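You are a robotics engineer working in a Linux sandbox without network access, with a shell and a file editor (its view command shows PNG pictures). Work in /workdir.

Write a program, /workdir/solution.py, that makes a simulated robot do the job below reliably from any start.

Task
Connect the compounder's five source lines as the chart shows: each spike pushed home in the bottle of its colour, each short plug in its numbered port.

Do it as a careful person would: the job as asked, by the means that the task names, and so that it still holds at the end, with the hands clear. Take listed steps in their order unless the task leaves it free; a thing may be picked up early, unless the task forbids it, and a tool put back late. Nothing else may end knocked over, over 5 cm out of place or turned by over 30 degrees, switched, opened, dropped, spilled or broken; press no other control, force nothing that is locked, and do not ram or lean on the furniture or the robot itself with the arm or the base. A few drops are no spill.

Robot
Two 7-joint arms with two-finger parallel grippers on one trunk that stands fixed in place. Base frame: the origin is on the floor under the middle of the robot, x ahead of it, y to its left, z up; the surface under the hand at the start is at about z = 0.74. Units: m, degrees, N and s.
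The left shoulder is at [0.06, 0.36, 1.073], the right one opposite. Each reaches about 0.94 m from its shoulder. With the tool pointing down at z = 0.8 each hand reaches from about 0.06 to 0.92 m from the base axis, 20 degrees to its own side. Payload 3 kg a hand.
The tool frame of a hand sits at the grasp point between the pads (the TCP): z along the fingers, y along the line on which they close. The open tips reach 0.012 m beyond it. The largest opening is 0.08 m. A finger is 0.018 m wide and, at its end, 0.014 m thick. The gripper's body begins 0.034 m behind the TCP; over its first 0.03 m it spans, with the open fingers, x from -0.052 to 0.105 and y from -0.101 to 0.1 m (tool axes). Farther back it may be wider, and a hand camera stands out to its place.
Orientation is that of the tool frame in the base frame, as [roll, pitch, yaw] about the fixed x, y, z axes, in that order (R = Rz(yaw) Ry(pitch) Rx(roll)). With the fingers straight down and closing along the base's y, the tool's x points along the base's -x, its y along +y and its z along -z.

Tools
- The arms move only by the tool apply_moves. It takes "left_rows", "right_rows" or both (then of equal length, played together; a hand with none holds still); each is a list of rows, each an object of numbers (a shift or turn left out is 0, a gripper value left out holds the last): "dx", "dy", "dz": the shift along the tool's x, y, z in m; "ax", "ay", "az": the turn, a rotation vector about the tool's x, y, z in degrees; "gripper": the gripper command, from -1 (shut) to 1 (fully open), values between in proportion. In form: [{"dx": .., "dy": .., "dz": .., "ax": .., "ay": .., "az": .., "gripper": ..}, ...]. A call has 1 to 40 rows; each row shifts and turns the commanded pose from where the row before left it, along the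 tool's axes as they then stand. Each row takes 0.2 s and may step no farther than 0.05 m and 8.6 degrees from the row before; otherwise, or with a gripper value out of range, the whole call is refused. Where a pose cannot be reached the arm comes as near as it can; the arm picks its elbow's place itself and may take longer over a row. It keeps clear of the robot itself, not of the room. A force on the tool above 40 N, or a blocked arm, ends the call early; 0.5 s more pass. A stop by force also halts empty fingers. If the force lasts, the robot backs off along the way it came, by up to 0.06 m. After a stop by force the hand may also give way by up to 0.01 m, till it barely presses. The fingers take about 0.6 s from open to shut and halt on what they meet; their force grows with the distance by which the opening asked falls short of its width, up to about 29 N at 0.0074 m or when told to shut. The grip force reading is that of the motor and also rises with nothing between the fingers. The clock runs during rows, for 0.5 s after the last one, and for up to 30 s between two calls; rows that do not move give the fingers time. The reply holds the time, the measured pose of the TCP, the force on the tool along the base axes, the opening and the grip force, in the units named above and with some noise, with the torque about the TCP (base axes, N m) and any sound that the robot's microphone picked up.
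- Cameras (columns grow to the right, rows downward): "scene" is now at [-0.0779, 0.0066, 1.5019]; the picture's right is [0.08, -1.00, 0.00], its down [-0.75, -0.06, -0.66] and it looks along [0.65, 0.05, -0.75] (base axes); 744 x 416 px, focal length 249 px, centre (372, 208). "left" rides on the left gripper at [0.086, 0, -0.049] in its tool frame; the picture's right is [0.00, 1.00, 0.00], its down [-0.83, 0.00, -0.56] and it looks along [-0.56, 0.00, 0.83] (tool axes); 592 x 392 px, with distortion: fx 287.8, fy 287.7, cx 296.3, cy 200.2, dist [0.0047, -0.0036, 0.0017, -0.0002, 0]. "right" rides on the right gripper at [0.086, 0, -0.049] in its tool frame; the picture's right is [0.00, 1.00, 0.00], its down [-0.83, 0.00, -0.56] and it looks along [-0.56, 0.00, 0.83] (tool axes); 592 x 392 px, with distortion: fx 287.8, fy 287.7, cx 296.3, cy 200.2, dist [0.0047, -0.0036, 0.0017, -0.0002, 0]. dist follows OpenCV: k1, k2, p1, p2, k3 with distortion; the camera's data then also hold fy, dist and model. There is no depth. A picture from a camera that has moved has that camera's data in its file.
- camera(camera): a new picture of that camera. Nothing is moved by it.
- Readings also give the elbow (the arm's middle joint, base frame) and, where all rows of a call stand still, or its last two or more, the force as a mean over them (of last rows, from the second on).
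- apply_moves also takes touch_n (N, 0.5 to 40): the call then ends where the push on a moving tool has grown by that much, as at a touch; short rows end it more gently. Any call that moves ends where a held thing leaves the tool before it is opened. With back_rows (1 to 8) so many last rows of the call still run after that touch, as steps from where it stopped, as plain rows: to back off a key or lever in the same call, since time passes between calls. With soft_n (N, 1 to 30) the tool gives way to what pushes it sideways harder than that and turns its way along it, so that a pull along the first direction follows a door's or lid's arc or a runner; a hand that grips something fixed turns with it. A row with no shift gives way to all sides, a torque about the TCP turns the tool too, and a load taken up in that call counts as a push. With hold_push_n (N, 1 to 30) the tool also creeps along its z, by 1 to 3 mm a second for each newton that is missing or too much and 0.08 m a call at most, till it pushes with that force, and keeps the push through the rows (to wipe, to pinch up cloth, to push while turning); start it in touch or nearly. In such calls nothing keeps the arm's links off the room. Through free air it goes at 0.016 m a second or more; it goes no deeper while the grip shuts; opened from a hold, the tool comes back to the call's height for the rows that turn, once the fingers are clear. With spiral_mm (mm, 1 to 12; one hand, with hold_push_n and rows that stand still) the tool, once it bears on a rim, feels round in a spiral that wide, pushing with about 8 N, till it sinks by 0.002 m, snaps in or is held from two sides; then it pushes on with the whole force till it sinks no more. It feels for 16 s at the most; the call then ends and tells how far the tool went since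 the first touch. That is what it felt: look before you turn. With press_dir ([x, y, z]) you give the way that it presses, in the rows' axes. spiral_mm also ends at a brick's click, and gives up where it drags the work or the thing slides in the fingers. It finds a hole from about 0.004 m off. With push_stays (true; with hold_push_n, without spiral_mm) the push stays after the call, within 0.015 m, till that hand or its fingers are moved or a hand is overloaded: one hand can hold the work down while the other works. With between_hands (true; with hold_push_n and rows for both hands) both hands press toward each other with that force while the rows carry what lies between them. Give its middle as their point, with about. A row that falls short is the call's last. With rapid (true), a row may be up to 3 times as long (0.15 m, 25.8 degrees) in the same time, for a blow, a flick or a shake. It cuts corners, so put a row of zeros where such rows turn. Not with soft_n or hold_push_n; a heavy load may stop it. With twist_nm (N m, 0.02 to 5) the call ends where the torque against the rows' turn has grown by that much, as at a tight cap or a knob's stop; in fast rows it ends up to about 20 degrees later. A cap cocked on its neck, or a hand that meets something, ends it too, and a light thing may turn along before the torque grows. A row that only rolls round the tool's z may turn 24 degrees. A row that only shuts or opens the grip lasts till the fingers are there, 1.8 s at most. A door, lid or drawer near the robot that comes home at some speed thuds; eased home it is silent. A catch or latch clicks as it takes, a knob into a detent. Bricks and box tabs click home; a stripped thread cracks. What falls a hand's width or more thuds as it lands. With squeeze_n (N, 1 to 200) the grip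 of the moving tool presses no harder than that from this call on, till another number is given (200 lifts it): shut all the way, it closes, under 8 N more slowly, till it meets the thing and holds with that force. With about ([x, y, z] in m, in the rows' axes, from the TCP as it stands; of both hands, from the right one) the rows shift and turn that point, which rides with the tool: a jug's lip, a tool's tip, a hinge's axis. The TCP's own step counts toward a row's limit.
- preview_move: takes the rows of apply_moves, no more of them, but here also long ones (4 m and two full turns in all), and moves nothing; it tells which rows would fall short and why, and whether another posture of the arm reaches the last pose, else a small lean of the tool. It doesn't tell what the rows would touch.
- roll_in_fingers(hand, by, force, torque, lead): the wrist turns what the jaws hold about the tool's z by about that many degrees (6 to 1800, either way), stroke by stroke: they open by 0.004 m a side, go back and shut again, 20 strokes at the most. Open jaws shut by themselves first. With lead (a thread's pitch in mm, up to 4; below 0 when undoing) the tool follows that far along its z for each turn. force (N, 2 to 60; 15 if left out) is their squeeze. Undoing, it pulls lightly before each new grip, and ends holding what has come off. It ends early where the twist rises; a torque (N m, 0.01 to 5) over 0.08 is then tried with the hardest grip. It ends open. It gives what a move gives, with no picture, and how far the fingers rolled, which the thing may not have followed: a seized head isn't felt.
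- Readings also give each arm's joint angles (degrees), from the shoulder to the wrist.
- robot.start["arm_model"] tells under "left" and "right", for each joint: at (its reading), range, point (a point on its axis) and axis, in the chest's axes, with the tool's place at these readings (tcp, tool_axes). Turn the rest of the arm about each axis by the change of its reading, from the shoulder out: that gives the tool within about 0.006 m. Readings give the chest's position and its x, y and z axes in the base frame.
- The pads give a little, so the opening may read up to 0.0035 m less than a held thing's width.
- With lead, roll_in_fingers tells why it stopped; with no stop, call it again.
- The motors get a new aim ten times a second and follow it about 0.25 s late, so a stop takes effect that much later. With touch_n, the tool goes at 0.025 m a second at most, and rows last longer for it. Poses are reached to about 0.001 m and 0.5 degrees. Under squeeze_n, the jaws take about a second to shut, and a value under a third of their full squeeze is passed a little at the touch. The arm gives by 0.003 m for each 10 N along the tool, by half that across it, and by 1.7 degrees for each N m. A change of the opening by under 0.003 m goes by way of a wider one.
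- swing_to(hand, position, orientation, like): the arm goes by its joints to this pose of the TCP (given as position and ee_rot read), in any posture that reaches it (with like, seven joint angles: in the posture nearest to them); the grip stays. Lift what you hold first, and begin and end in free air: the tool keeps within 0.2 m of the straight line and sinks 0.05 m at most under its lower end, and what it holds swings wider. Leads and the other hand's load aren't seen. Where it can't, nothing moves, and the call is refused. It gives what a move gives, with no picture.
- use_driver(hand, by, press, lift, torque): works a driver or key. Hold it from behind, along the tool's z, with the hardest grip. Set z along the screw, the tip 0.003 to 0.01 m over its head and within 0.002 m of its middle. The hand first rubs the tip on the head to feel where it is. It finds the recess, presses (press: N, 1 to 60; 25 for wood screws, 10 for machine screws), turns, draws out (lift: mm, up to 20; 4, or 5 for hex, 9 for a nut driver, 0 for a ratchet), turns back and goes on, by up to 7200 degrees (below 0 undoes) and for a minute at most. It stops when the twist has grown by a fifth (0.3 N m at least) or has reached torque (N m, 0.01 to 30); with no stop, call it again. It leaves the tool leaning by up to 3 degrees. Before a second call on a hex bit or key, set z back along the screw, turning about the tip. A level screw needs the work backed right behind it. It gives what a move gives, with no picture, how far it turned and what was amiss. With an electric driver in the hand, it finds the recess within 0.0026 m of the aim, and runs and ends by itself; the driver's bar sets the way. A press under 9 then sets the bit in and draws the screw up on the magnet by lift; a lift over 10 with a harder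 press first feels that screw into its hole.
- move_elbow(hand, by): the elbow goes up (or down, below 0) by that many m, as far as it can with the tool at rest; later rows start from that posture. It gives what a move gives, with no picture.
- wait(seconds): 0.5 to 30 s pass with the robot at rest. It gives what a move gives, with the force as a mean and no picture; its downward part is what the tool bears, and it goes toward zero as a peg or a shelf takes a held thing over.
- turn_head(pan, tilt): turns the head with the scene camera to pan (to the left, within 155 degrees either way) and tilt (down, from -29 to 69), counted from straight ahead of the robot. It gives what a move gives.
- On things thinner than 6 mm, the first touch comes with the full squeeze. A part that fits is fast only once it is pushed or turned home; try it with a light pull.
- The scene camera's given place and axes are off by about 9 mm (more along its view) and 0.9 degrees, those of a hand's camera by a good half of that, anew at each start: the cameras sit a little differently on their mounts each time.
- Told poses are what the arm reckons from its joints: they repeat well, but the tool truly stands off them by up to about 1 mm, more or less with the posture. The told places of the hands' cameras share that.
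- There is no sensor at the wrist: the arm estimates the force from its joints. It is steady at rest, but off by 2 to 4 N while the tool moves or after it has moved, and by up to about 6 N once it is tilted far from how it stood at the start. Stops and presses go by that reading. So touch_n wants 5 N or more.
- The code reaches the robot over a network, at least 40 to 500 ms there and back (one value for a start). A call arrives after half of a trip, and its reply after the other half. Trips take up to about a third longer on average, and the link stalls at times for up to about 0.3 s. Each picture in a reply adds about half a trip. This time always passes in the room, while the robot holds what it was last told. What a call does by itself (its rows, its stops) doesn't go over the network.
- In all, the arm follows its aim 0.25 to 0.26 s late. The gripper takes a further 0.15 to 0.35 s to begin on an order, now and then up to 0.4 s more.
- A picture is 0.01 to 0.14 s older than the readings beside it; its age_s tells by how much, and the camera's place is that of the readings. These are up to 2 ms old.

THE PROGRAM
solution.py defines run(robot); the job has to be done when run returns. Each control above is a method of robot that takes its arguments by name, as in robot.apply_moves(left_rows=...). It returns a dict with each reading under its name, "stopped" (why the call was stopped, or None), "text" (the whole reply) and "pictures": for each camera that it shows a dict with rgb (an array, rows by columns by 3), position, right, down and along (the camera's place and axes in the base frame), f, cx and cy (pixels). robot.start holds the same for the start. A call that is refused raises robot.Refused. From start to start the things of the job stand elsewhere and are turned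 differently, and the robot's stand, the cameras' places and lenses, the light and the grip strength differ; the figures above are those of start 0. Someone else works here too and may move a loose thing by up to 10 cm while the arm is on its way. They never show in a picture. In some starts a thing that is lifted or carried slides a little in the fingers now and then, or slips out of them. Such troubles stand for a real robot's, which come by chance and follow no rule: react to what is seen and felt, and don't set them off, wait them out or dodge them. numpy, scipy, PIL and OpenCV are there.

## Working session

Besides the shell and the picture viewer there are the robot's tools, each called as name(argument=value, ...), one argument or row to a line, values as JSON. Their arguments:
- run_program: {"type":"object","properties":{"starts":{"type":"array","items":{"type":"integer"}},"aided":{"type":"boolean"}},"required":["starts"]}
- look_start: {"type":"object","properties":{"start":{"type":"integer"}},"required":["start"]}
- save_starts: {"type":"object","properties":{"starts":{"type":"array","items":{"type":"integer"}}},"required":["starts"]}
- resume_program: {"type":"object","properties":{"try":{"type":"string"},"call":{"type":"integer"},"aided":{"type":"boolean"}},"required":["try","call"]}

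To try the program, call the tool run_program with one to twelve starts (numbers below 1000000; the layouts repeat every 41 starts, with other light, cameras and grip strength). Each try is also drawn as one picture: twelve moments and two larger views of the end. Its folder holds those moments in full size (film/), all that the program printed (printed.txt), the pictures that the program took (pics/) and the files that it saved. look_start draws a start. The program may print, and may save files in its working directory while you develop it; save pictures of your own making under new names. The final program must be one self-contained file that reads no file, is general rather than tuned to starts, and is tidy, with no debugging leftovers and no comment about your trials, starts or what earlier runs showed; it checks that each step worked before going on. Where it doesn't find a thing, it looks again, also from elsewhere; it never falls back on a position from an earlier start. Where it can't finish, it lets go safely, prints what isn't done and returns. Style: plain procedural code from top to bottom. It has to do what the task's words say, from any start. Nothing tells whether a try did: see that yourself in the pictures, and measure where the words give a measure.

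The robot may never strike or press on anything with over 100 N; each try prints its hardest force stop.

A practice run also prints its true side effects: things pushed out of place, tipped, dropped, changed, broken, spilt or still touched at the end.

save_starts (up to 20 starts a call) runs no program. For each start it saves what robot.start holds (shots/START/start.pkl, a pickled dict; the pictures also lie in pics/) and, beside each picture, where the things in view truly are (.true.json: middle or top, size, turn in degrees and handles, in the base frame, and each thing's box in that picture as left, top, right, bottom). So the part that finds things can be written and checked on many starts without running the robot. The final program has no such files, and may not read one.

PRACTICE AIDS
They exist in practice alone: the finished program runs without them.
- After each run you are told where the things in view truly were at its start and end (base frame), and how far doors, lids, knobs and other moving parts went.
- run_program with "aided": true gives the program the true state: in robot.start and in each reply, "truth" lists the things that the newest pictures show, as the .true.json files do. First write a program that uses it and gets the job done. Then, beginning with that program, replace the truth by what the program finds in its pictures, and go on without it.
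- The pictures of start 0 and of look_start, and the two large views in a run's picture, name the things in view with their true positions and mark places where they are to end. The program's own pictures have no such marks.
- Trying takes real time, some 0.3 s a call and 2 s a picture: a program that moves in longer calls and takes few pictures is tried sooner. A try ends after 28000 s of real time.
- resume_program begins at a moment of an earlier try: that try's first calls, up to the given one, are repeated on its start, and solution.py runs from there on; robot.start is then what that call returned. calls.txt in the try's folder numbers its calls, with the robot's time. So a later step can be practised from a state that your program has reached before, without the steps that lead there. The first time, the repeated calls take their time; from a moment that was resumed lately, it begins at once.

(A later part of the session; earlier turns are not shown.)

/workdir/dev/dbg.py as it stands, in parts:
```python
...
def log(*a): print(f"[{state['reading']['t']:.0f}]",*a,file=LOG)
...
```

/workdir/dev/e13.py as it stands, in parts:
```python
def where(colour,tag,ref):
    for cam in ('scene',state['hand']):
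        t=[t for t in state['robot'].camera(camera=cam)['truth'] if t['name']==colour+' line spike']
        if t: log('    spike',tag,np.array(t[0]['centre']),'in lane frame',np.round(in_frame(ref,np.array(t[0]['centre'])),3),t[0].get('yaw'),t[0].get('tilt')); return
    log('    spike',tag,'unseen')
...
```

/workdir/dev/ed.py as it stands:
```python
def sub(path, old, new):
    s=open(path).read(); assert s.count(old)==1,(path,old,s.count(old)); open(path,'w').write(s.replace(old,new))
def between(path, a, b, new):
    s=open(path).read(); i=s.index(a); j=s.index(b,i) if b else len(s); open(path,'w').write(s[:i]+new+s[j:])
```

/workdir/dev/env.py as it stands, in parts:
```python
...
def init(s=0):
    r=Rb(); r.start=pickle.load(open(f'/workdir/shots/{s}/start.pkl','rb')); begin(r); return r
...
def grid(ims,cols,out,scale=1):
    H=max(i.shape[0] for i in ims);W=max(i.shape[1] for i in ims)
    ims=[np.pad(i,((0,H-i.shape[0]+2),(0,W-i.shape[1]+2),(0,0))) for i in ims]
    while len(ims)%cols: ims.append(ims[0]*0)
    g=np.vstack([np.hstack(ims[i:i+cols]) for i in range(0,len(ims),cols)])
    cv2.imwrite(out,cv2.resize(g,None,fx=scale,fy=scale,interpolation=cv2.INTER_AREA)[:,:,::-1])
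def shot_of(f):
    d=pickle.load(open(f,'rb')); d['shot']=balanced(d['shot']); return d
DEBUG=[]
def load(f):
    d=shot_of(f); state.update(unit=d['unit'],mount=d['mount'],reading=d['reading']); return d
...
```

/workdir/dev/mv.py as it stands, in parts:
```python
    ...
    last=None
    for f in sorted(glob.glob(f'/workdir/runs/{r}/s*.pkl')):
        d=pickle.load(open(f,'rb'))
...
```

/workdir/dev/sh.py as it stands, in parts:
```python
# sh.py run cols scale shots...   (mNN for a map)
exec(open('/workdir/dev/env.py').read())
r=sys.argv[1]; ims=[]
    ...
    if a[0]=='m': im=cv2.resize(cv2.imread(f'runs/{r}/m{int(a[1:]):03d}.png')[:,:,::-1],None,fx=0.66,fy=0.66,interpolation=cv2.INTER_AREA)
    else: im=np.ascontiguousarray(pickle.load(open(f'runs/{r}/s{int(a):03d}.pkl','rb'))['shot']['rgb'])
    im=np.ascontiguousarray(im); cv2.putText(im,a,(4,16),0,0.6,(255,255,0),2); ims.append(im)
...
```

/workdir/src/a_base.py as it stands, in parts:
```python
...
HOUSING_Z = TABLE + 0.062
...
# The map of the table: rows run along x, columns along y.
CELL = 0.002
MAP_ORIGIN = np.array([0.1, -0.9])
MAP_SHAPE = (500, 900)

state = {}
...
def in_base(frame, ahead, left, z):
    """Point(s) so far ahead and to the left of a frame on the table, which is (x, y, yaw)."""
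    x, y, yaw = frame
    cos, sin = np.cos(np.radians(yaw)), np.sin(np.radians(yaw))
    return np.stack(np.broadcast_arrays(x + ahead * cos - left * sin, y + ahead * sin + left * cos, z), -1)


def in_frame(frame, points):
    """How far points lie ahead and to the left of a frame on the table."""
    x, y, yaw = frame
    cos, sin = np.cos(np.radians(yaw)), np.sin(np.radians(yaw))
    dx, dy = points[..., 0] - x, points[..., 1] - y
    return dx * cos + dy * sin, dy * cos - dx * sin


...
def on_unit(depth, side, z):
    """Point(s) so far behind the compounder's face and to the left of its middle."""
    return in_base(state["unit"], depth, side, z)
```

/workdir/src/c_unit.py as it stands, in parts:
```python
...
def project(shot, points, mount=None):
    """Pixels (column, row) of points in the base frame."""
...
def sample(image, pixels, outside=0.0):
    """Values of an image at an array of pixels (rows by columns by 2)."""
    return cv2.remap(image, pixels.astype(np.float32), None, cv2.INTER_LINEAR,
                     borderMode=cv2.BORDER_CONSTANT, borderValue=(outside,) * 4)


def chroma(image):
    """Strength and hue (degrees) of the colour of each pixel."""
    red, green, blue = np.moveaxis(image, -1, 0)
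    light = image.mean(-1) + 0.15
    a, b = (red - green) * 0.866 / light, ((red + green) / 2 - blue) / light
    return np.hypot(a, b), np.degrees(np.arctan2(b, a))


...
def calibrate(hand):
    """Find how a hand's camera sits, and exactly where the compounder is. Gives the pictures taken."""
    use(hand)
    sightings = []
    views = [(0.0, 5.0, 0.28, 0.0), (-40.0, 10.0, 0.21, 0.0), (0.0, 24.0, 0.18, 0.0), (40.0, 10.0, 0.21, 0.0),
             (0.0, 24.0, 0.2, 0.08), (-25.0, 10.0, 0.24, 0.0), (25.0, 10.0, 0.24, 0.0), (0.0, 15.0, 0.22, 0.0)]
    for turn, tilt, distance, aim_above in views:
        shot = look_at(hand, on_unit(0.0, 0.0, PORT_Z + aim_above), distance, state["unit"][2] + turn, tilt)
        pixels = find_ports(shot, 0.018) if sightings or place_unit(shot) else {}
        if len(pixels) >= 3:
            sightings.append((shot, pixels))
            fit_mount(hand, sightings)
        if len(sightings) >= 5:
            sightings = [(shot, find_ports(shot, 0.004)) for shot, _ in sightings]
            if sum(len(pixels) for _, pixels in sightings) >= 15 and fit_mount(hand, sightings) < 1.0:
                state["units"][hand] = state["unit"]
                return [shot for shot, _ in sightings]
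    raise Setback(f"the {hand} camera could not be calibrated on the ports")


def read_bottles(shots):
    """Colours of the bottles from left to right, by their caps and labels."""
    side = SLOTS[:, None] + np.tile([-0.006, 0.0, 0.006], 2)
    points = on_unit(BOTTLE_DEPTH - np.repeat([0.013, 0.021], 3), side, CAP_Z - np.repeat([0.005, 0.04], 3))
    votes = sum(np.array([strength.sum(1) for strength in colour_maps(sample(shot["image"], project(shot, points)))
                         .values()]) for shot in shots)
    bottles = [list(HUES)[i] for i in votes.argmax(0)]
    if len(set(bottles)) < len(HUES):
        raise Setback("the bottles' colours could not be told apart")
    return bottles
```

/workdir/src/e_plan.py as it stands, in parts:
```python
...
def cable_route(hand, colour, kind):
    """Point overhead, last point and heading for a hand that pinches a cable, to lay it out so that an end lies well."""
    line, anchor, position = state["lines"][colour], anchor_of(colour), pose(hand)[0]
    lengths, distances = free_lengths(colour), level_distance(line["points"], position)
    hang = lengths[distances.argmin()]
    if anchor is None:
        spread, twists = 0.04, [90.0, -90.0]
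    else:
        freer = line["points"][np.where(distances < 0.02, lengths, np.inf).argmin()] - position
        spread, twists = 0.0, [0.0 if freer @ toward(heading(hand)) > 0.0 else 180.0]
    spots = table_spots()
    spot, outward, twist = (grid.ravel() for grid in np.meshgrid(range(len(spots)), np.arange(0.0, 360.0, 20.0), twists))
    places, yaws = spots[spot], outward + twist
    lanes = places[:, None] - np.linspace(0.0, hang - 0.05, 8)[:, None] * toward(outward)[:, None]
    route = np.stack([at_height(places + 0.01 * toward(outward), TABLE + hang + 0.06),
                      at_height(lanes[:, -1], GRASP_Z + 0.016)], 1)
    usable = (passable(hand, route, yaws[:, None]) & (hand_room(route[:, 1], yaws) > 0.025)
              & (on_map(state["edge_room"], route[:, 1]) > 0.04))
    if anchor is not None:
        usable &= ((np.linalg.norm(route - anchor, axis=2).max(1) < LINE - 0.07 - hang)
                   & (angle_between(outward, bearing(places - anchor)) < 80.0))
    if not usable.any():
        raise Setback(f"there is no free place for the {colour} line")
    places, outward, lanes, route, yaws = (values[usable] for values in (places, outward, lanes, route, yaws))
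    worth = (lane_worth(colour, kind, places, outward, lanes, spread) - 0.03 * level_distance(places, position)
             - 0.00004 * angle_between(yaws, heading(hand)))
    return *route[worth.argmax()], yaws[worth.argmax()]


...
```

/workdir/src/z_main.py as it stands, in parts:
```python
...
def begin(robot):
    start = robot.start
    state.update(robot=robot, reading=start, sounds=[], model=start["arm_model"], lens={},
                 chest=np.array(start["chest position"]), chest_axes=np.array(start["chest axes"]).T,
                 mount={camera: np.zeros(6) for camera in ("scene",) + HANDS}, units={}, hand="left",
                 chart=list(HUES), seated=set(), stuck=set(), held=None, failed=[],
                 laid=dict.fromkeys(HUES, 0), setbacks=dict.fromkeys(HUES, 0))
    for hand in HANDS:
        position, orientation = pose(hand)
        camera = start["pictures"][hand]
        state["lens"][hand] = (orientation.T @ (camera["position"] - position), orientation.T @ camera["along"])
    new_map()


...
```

View /workdir/v/a.png

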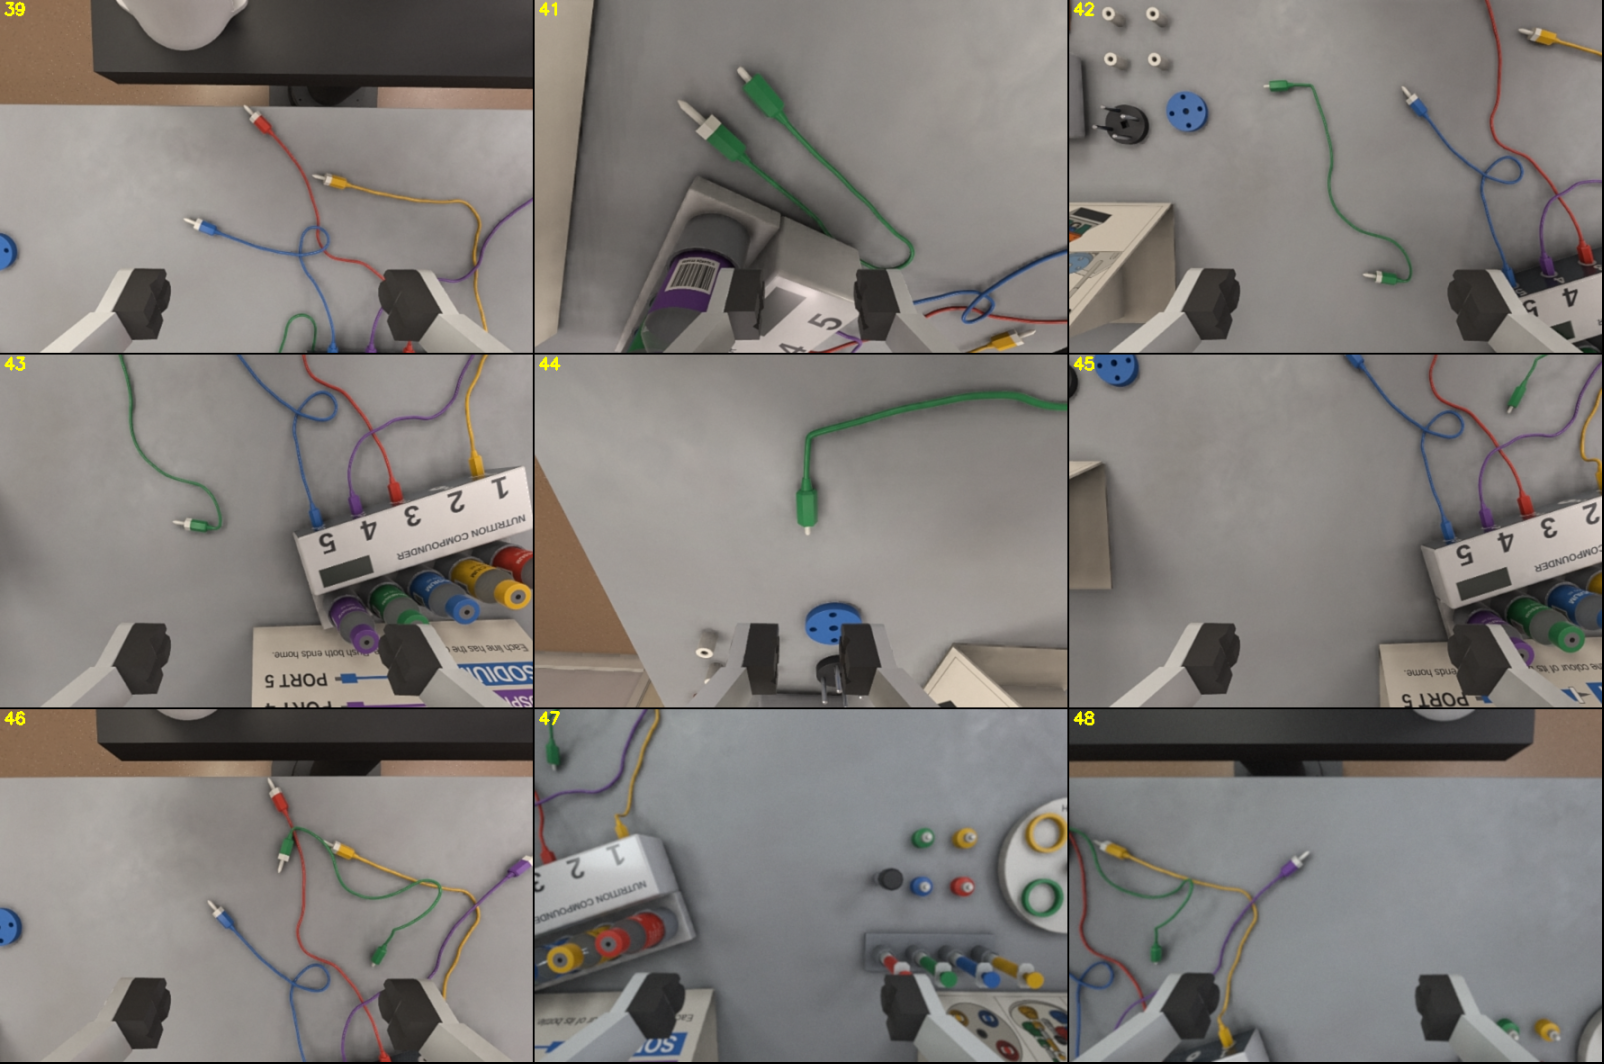

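```bash
cd /workdir && cat > dev/zoom.py <<'E'
# zoom.py run x y z half shots...
exec(open('/workdir/dev/env.py').read())
init(0); r=sys.argv[1]; P=np.array(list(map(float,sys.argv[2:5]))); half=float(sys.argv[5]); ims=[]
for a in sys.argv[6:]:
    d=load(f'runs/{r}/s{int(a):03d}.pkl'); s=d['shot']; u,v=project(s,P); h=half*s['f']/((P-s['position'])@s['along'])
    M=np.array([[h/200,0,u-h],[0,h/200,v-h]]); im=cv2.warpAffine(np.ascontiguousarray(s['rgb']),M,(400,400),flags=cv2.INTER_CUBIC|cv2.WARP_INVERSE_MAP)
    cv2.putText(im,a,(4,16),0,0.6,(255,255,0),2); ims.append(im)
grid(ims,4,'v/a.png',1)
E
python dev/zoom.py 020_start1 0.61 -0.178 0.745 0.07 9 10 12 14 15 22 25 41; python - <<'E'
import pickle
for i in (14,25,41,43):
  for t in pickle.load(open(f'/workdir/runs/020_start1/s{i:03d}.pkl','rb'))['truth']:
    if 'green' in t['name'] or 'compounder' in t['name']: print(i,{k:v for k,v in t.items() if k!='box'})
E
```

```text
14 {'name': 'green source line', 'centre': [0.624, -0.199, 0.744], 'corners': [[0.537, -0.186, 0.742], [0.713, -0.252, 0.747], [0.725, -0.21, 0.747], [0.549, -0.158, 0.742]], 'top_z': 0.747}
14 {'name': 'green line spike', 'centre': [0.755, -0.22, 0.747], 'size': [0.017, 0.015, 0.052], 'yaw': -109.0, 'tilt': 90, 'foot_top_z': [0.74, 0.755]}
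14 {'name': 'green line plug', 'centre': [0.735, -0.26, 0.747], 'size': [0.015, 0.013, 0.035], 'yaw': -108.0, 'tilt': 89, 'foot_top_z': [0.74, 0.754]}
25 {'name': 'green source line', 'centre': [0.624, -0.199, 0.744], 'corners': [[0.537, -0.186, 0.742], [0.713, -0.252, 0.747], [0.725, -0.21, 0.747], [0.549, -0.158, 0.742]], 'top_z': 0.747}
25 {'name': 'green line spike', 'centre': [0.755, -0.22, 0.747], 'size': [0.017, 0.015, 0.052], 'yaw': -109.0, 'tilt': 90, 'foot_top_z': [0.74, 0.755]}
25 {'name': 'green line plug', 'centre': [0.735, -0.26, 0.747], 'size': [0.015, 0.013, 0.035], 'yaw': -108.0, 'tilt': 89, 'foot_top_z': [0.74, 0.754]}
41 {'name': 'green source line', 'centre': [0.625, -0.198, 0.743], 'corners': [[0.538, -0.187, 0.742], [0.715, -0.251, 0.746], [0.725, -0.21, 0.747], [0.549, -0.158, 0.742]], 'top_z': 0.747}
41 {'name': 'green line spike', 'centre': [0.755, -0.22, 0.747], 'size': [0.017, 0.015, 0.052], 'yaw': -109.0, 'tilt': 90, 'foot_top_z': [0.74, 0.755]}
41 {'name': 'green line plug', 'centre': [0.737, -0.259, 0.746], 'size': [0.015, 0.013, 0.035], 'yaw': -111.0, 'tilt': 90, 'foot_top_z': [0.74, 0.753]}
43 {'name': 'green source line', 'centre': [0.547, -0.408, 0.746], 'corners': [[0.394, -0.467, 0.742], [0.395, -0.496, 0.746], [0.69, -0.329, 0.748], [0.687, -0.316, 0.75]], 'top_z': 0.755}
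43 {'name': 'green line spike', 'centre': [0.685, -0.361, 0.748], 'size': [0.017, 0.015, 0.052], 'yaw': -9.0, 'tilt': 90, 'foot_top_z': [0.737, 0.759]}
43 {'name': 'green line plug', 'centre': [0.397, -0.519, 0.749], 'size': [0.015, 0.013, 0.035], 'yaw': -10.0, 'tilt': 97, 'foot_top_z': [0.737, 0.761]}
```

View /workdir/v/a.png

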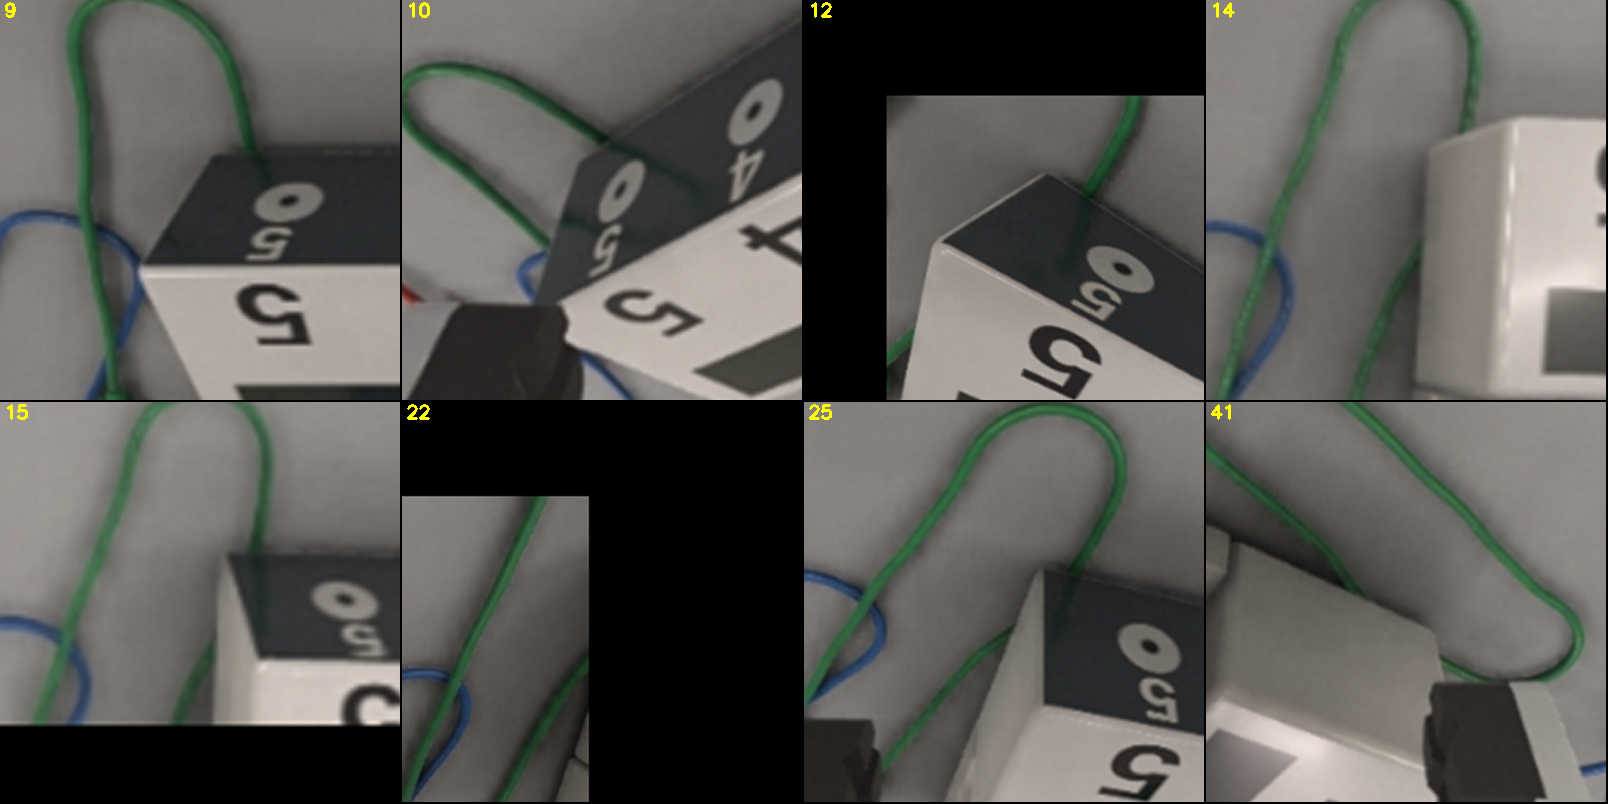

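```bash
cd /workdir && python dev/zoom.py 017_start16 0.615 -0.12 0.745 0.08 9 10 14 15 && cp v/a.png v/b.png && python - <<'E'
import pickle
for s in (16,17):
  for t in pickle.load(open(f'/workdir/runs/017_start{s}/s002.pkl','rb'))['truth']:
    if 'source' in t['name'] or 'compounder' in t['name']: print(s,{k:v for k,v in t.items() if k!='box'})
E
```

```text
16 {'name': 'red source line', 'centre': [0.751, -0.179, 0.743], 'corners': [[0.666, -0.165, 0.742], [0.666, -0.197, 0.742], [0.855, -0.202, 0.746], [0.849, -0.158, 0.747]], 'top_z': 0.747}
16 {'name': 'yellow source line', 'centre': [0.596, 0.447, 0.743], 'corners': [[0.511, 0.443, 0.742], [0.694, 0.408, 0.746], [0.695, 0.452, 0.747], [0.515, 0.478, 0.742]], 'top_z': 0.747}
16 {'name': 'blue source line', 'centre': [0.643, -0.252, 0.743], 'corners': [[0.56, -0.261, 0.742], [0.745, -0.281, 0.746], [0.742, -0.237, 0.747], [0.565, -0.225, 0.742]], 'top_z': 0.747}
16 {'name': 'green source line', 'centre': [0.732, -0.05, 0.743], 'corners': [[0.643, -0.047, 0.742], [0.816, -0.099, 0.746], [0.837, -0.059, 0.747], [0.65, -0.019, 0.742]], 'top_z': 0.747}
16 {'name': 'purple source line', 'centre': [0.609, 0.376, 0.743], 'corners': [[0.524, 0.385, 0.742], [0.701, 0.324, 0.746], [0.708, 0.368, 0.747], [0.534, 0.419, 0.742]], 'top_z': 0.747}
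16 {'name': 'nutrition compounder', 'centre': [0.73, 0.133, 0.771], 'size': [0.3, 0.16, 0.062], 'yaw': -94.0, 'tilt': 0, 'foot_top_z': [0.74, 0.802]}
17 {'name': 'red source line', 'centre': [0.525, -0.377, 0.743], 'corners': [[0.438, -0.381, 0.746], [0.617, -0.404, 0.746], [0.633, -0.364, 0.747], [0.445, -0.349, 0.744]], 'top_z': 0.747}
17 {'name': 'yellow source line', 'centre': [0.539, 0.146, 0.743], 'corners': [[0.453, 0.145, 0.742], [0.462, 0.111, 0.742], [0.645, 0.146, 0.746], [0.63, 0.188, 0.747]], 'top_z': 0.747}
17 {'name': 'blue source line', 'centre': [0.513, -0.43, 0.744], 'corners': [[0.433, -0.411, 0.742], [0.604, -0.494, 0.746], [0.601, -0.457, 0.747], [0.444, -0.38, 0.742]], 'top_z': 0.747}
17 {'name': 'green source line', 'centre': [0.657, -0.262, 0.743], 'corners': [[0.571, -0.252, 0.742], [0.749, -0.315, 0.746], [0.757, -0.271, 0.747], [0.581, -0.223, 0.742]], 'top_z': 0.747}
17 {'name': 'purple source line', 'centre': [0.648, 0.105, 0.743], 'corners': [[0.563, 0.088, 0.742], [0.578, 0.056, 0.742], [0.751, 0.125, 0.746], [0.729, 0.163, 0.747]], 'top_z': 0.747}
17 {'name': 'nutrition compounder', 'centre': [0.696, -0.071, 0.771], 'size': [0.3, 0.16, 0.062], 'yaw': -104.0, 'tilt': 0, 'foot_top_z': [0.74, 0.802]}
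```

```bash
cd /workdir && python dev/zoom.py 017_start16 0.645 -0.012 0.745 0.08 9 10 14 15 && cp v/a.png v/b.png && python dev/zoom.py 017_start17 0.655 0.094 0.745 0.08 2 3 5 7 && python -c "
import cv2,numpy as np
cv2.imwrite('v/a.png',np.vstack([cv2.imread('v/b.png'),cv2.imread('v/a.png')]))"
python - <<'E'
import json,glob,numpy as np
for s in range(20):
    T={}
    for f in glob.glob(f'/workdir/shots/{s}/pics/*.true.json')+glob.glob(f'/workdir/shots/{s}/*.true.json'):
        d=json.load(open(f)); d=d if isinstance(d,list) else d.get('things',d)
        for t in d: T[t['name']]=t
    c=T.get('nutrition compounder')
    if not c: print(s,'no unit',list(T)[:3]); continue
    y=np.radians(c['yaw']+90); R=np.array([[np.cos(y),np.sin(y)],[-np.sin(y),np.cos(y)]])
    o=f"{s} {c['centre'][:2]} {c['yaw']+90:.0f} "
    for n in ('green','purple'):
        t=T.get(n+' source line')
        if not t: o+=n+' ? '; continue
        P=np.array(t['corners'])[:,:2]; Q=np.vstack([np.linspace(P[i],P[(i+1)%4],40) for i in range(4)]); q=(Q-c['centre'][:2])@R.T
        dd=np.maximum(np.abs(q[:,0])-0.08,np.abs(q[:,1])-0.15); o+=f'{n} {dd.min()*1e3:.0f} at {q[dd.argmin()].round(3)} '
    print(o)
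E
```

```text
0 no unit ['red source line', 'red line spike', 'red line plug']
1 no unit ['red source line', 'red line spike', 'red line plug']
2 no unit ['red source line', 'red line spike', 'red line plug']
3 no unit ['red source line', 'red line spike', 'red line plug']
4 no unit ['red source line', 'red line spike', 'red line plug']
5 no unit ['red source line', 'red line spike', 'red line plug']
6 no unit ['red source line', 'red line spike', 'red line plug']
7 no unit ['red source line', 'red line spike', 'red line plug']
8 no unit ['red source line', 'red line spike', 'red line plug']
9 no unit ['red source line', 'red line spike', 'red line plug']
10 no unit ['red source line', 'red line spike', 'red line plug']
11 no unit ['red source line', 'red line spike', 'red line plug']
12 no unit ['red source line', 'red line spike', 'red line plug']
13 no unit ['red source line', 'red line spike', 'red line plug']
14 no unit ['red source line', 'red line spike', 'red line plug']
15 no unit ['red source line', 'red line spike', 'red line plug']
16 no unit ['red source line', 'red line spike', 'red line plug']
17 [0.696, -0.071] -14 green 25 at [-0.075 -0.175] purple -5 at [-0.075  0.145] 
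18 no unit ['red source line', 'red line spike', 'red line plug']
19 no unit ['red source line', 'red line spike', 'red line plug']
```

View /workdir/v/a.png

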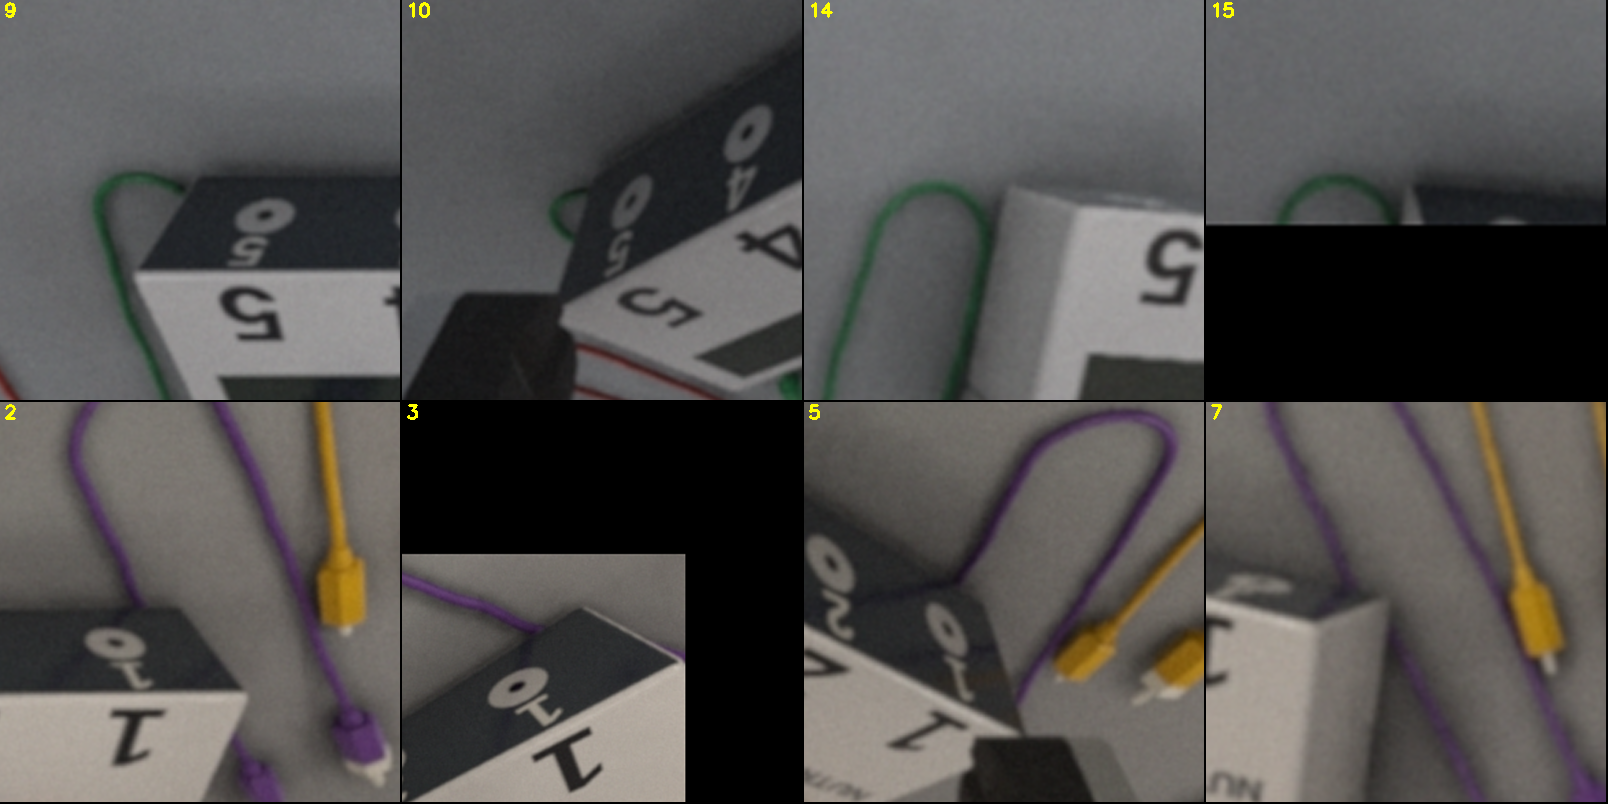

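```bash
cd /workdir && cat > dev/jump.py <<'E'
import pickle,glob,sys,re,numpy as np
for r in sys.argv[1:]:
    L=open(f'{r}/log.txt').read()
    ev=[(float(t),c) for t,c in re.findall(r'\[(\d+)\] (?:work_on|seat_plug|shift_line|seat_spike) (\w+)',L)]
    last={}
    for f in sorted(glob.glob(f'{r}/s*.pkl')):
        d=pickle.load(open(f,'rb')); t=d['reading']['t']
        for th in d['truth'] or []:
            n=th['name']; p=np.array(th['centre'])
            if 'roller' in n or n.endswith('source line'): continue
            if sum(x['name']==n for x in d['truth'])>1: continue
            if n in last and np.linalg.norm(p-last[n][1])>0.02:
                c=n.split()[0]; t0=last[n][0]
                worked=any(cc==c and te<=t and (ev[i+1][0] if i+1<len(ev) else 1e9)>=t0 for i,(te,cc) in enumerate(ev)) and 'line' in n
                if not worked and ('line' in n or np.linalg.norm(p-last[n][1])>0.02) and not any(k in n for k in('peg','cap','ring','knob','vial','syringe','nut')): print(r[5:],n,round(t0),round(t),last[n][1],p)
            last[n]=(t,p)
E
python dev/jump.py runs/018_* runs/019_* runs/020_start2 runs/020_start5 runs/020_start19 | cut -c1-150 | head -50
```

```text
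018_start19 magnesium bottle 726 780 [ 0.752 -0.074  0.814] [ 0.532 -0.065  0.762]
018_start2 purple line spike 314 344 [0.799 0.372 0.747] [0.729 0.399 0.749]
018_start2 purple line plug 314 344 [0.789 0.329 0.746] [0.716 0.354 0.746]
019_start1 red line spike 93 134 [ 0.642 -0.31   0.747] [ 0.283 -0.269  0.747]
019_start1 red line plug 93 134 [ 0.627 -0.351  0.746] [ 0.587 -0.022  0.772]
019_start18 yellow line spike 65 108 [0.72  0.453 0.747] [0.286 0.022 0.747]
019_start18 yellow line plug 65 108 [0.7   0.41  0.746] [0.594 0.256 0.772]
020_start2 purple line spike 362 391 [0.799 0.372 0.747] [0.754 0.394 0.75 ]
020_start2 purple line plug 362 391 [0.789 0.329 0.746] [0.743 0.354 0.746]
020_start19 blue line spike 340 367 [ 0.739 -0.416  0.749] [ 0.339 -0.523  0.748]
020_start19 blue line plug 340 367 [ 0.716 -0.465  0.748] [ 0.671 -0.397  0.747]
```

```bash
cd /workdir && python - <<'E'
exec(open('/workdir/dev/ed.py').read())
sub('src/c_unit.py','''                state["units"][hand] = state["unit"]
''','''                state["units"][hand] = state["unit"]
                state["print"][hand] = housing_print(sightings[0][0], state["unit"], 0.0)
''')
sub('src/c_unit.py','def read_bottles(','''def housing_print(shot, unit, margin, cell=FINE):
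    """The dark print on the housing's top, and a margin round it, as seen from above if the compounder stands so."""
    depth, side = ((np.arange(round((length + 2 * margin) / cell)) + 0.5) * cell - margin for length in (0.081, 0.291))
    patch = sample(shot["image"], project(shot, in_base(unit, depth[:, None] + 0.0045, side - 0.1455, HOUSING_Z)))
    light = cv2.GaussianBlur(patch.max(2), (0, 0), 0.001 / cell)
    paper = cv2.morphologyEx(light, cv2.MORPH_CLOSE, np.ones((round(0.014 / cell) * 2 + 1,) * 2, np.uint8))
    ink = np.clip(1.0 - light / (paper + 0.01) - 0.1, 0.0, 0.5)
    return np.where((paper > 0.9) & (chroma(patch)[0] < 0.15), ink, 0.0).astype(np.float32)


def match_housing(shot, unit, margin, turns, cell):
    """The pose near unit at which the housing's print fits a picture best, and how well."""
    known = cv2.resize(state["print"][shot["camera"]], None, fx=FINE / cell, fy=FINE / cell, interpolation=cv2.INTER_AREA)
    best = (0.0, unit)
    for turn in turns:
        turned = unit + [0.0, 0.0, turn]
        patch = housing_print(shot, turned, margin, cell)
        patch[::8, ::8] += 0.02         # keeps the score low where there is no print at all
        _, score, _, (i, j) = cv2.minMaxLoc(cv2.matchTemplate(patch, known, cv2.TM_CCOEFF_NORMED))
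        if score > best[0]:
            best = (score, in_base(turned, j * cell - margin, i * cell - margin, turned[2]))
    return best


def find_housing(shot):
    """The compounder's pose by the print on its top; None if a picture doesn't show that."""
    fine = (0.006, np.linspace(-2.0, 2.0, 9), FINE)
    score, unit = match_housing(shot, state["unit"], *fine)
    if score < 0.5:
        rough = match_housing(shot, state["unit"], 0.12, np.arange(-30.0, 31.0, 2.5), 0.003)[1]
        score, unit = match_housing(shot, rough, *fine)
    DEBUG.append(score)
    return unit if score > 0.5 else None


def read_bottles(''')
sub('src/a_base.py','CELL = 0.002\n','CELL = 0.002\nFINE = 0.00075              # the cell of the view of the housing\'s top\n')
sub('src/z_main.py','units={}, hand="left",','units={}, print={}, hand="left",')
E
cat > dev/t5.py <<'E'
exec(open('dev/env.py').read())
init(0); ims=[]
for r in sys.argv[1:]:
    fs=sorted(glob.glob(f'runs/{r}/s*.pkl'))
    for h,i,j in (('left',1,6),('right',8,13)):
        s=shot_of(fs[i])['shot']; d=load(fs[j]); assert s['camera']==h; state['print'][h]=housing_print(s,state['unit'],0.0); state['units'][h]=state['unit']
        ims.append(np.repeat((state['print'][h]*500).astype(np.uint8)[...,None],3,2))
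    o=[]
    for i,f in enumerate(fs[2:52],3):
        mt=dict(state['mount']); d=load(f); state['mount']=mt; s=d['shot']; state['unit']=U=state['units'][s['camera']]
        vis=project(s,on_unit(*np.meshgrid([0.01,0.04,0.08],np.linspace(-.14,.14,9)),HOUSING_Z)); v=np.mean((vis[...,0]>0)&(vis[...,0]<592)&(vis[...,1]>0)&(vis[...,1]<392))
        if v<0.15: continue
        t0=time.time(); u=find_housing(s)
        o.append(f"{i}:v{v:.1f} s{DEBUG[-1]:.2f} "+('' if u is None else '%.1f %.1f %.1f'%(*(np.array(in_frame(U,u))*1e3),u[2]-U[2])))
    print(r,' | '.join(o),time.time()-t0)
grid(ims,2,'v/a.png',1.5)
E
python dev/t5.py 020_start1 020_start5 020_start2
```

```text
020_start1 3:v1.0 s0.97 -0.0 0.7 0.0 | 4:v1.0 s0.82 -0.8 0.0 0.0 | 5:v1.0 s0.91 0.7 -0.0 -0.5 | 6:v1.0 s0.99 0.8 -0.0 0.0 | 7:v0.6 s0.51 -0.0 0.7 0.0 | 8:v0.3 s0.23  | 9:v1.0 s1.00 0.0 0.0 0.0 | 10:v1.0 s0.97 0.0 0.8 0.0 | 11:v1.0 s0.88 0.0 0.0 0.0 | 12:v1.0 s0.94 -0.0 -0.8 0.0 | 13:v1.0 s1.00 0.8 -0.0 0.0 | 14:v0.6 s0.82 0.8 -0.0 0.0 | 15:v0.3 s0.23  | 18:v0.6 s0.27  | 24:v0.6 s0.83 1.5 0.0 0.0 | 25:v0.7 s0.48  | 26:v0.6 s0.82 0.8 -0.0 0.0 | 27:v0.3 s0.25  | 28:v0.6 s0.50 -0.0 0.7 0.0 | 29:v0.3 s0.21  | 30:v0.3 s0.24  | 31:v0.9 s0.79 -0.8 0.7 0.0 | 35:v0.4 s0.55 -81.1 -71.1 30.0 | 36:v0.3 s0.74 2.2 -0.0 -0.5 | 37:v0.8 s0.90 1.5 0.0 0.0 | 41:v0.4 s0.34  | 42:v0.3 s0.40  | 43:v0.9 s0.97 54.7 -40.7 20.0 | 45:v0.6 s0.89 54.7 -40.7 20.0 | 46:v0.3 s0.21  | 47:v0.6 s0.47  | 48:v0.3 s0.15  | 50:v0.6 s0.90 54.7 -40.7 20.0 | 51:v0.3 s0.20  | 52:v0.6 s0.47  0.13825178146362305
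020_start5 3:v1.0 s0.97 0.8 0.8 0.0 | 4:v1.0 s0.82 -1.5 -0.0 0.0 | 5:v1.0 s0.92 0.7 -0.0 0.0 | 6:v1.0 s0.98 0.7 -0.0 0.0 | 7:v0.6 s0.51 0.0 0.0 0.0 | 9:v1.0 s1.00 0.0 0.0 0.0 | 10:v1.0 s0.97 0.0 0.0 0.0 | 11:v1.0 s0.71 -2.2 -0.0 0.5 | 12:v1.0 s0.92 0.0 0.0 0.0 | 13:v1.0 s0.98 -0.8 -0.0 0.0 | 14:v0.7 s0.85 -0.0 -1.5 -0.5 | 18:v0.6 s0.53 -0.7 0.0 0.0 | 19:v0.2 s0.64 -0.8 -0.7 -0.5 | 21:v0.6 s0.83 -0.7 0.8 -0.5 | 24:v0.4 s0.70 -1.5 -1.5 0.0 | 25:v0.3 s0.38  | 26:v0.4 s0.64 -1.5 0.7 0.0 | 27:v0.9 s0.76 -1.5 0.7 0.0 | 30:v0.5 s0.80 -0.7 0.8 -0.5 | 31:v0.3 s0.30  | 32:v0.6 s0.57 -1.5 -0.0 0.0 | 35:v0.7 s0.31  0.19602036476135254
020_start2 3:v1.0 s0.96 -0.0 0.7 0.0 | 4:v1.0 s0.82 -1.5 0.0 0.0 | 5:v1.0 s0.93 0.0 -0.7 0.0 | 6:v1.0 s0.99 0.0 0.0 0.0 | 7:v0.7 s0.54 -0.8 0.8 0.0 | 9:v1.0 s1.00 0.0 0.0 0.0 | 10:v1.0 s0.98 0.8 0.7 0.0 | 11:v1.0 s0.83 0.0 0.0 0.0 | 12:v1.0 s0.93 -0.0 -0.7 0.0 | 13:v1.0 s0.99 0.8 -0.0 0.0 | 14:v0.6 s0.84 1.5 1.5 0.0 | 17:v1.0 s0.80 0.8 0.7 0.0 | 20:v0.9 s0.71 -0.0 0.7 0.0 | 22:v0.4 s0.76 2.3 2.2 -0.5 | 23:v0.6 s0.84 1.5 2.2 -0.5 | 26:v0.2 s0.58 5.4 2.8 -2.0 | 28:v0.2 s0.53 4.6 2.1 -1.5 | 30:v0.2 s0.29  | 32:v0.3 s0.15  | 33:v0.3 s0.29  | 34:v0.8 s0.59 -0.8 0.8 0.0 | 36:v0.4 s0.33  | 39:v0.8 s0.74 -0.8 0.8 0.0 | 44:v1.0 s0.84 -0.7 0.0 0.0 | 47:v1.0 s0.58 -0.8 0.8 0.0 | 49:v0.3 s0.28  | 51:v0.3 s0.23  0.1553328037261963
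```

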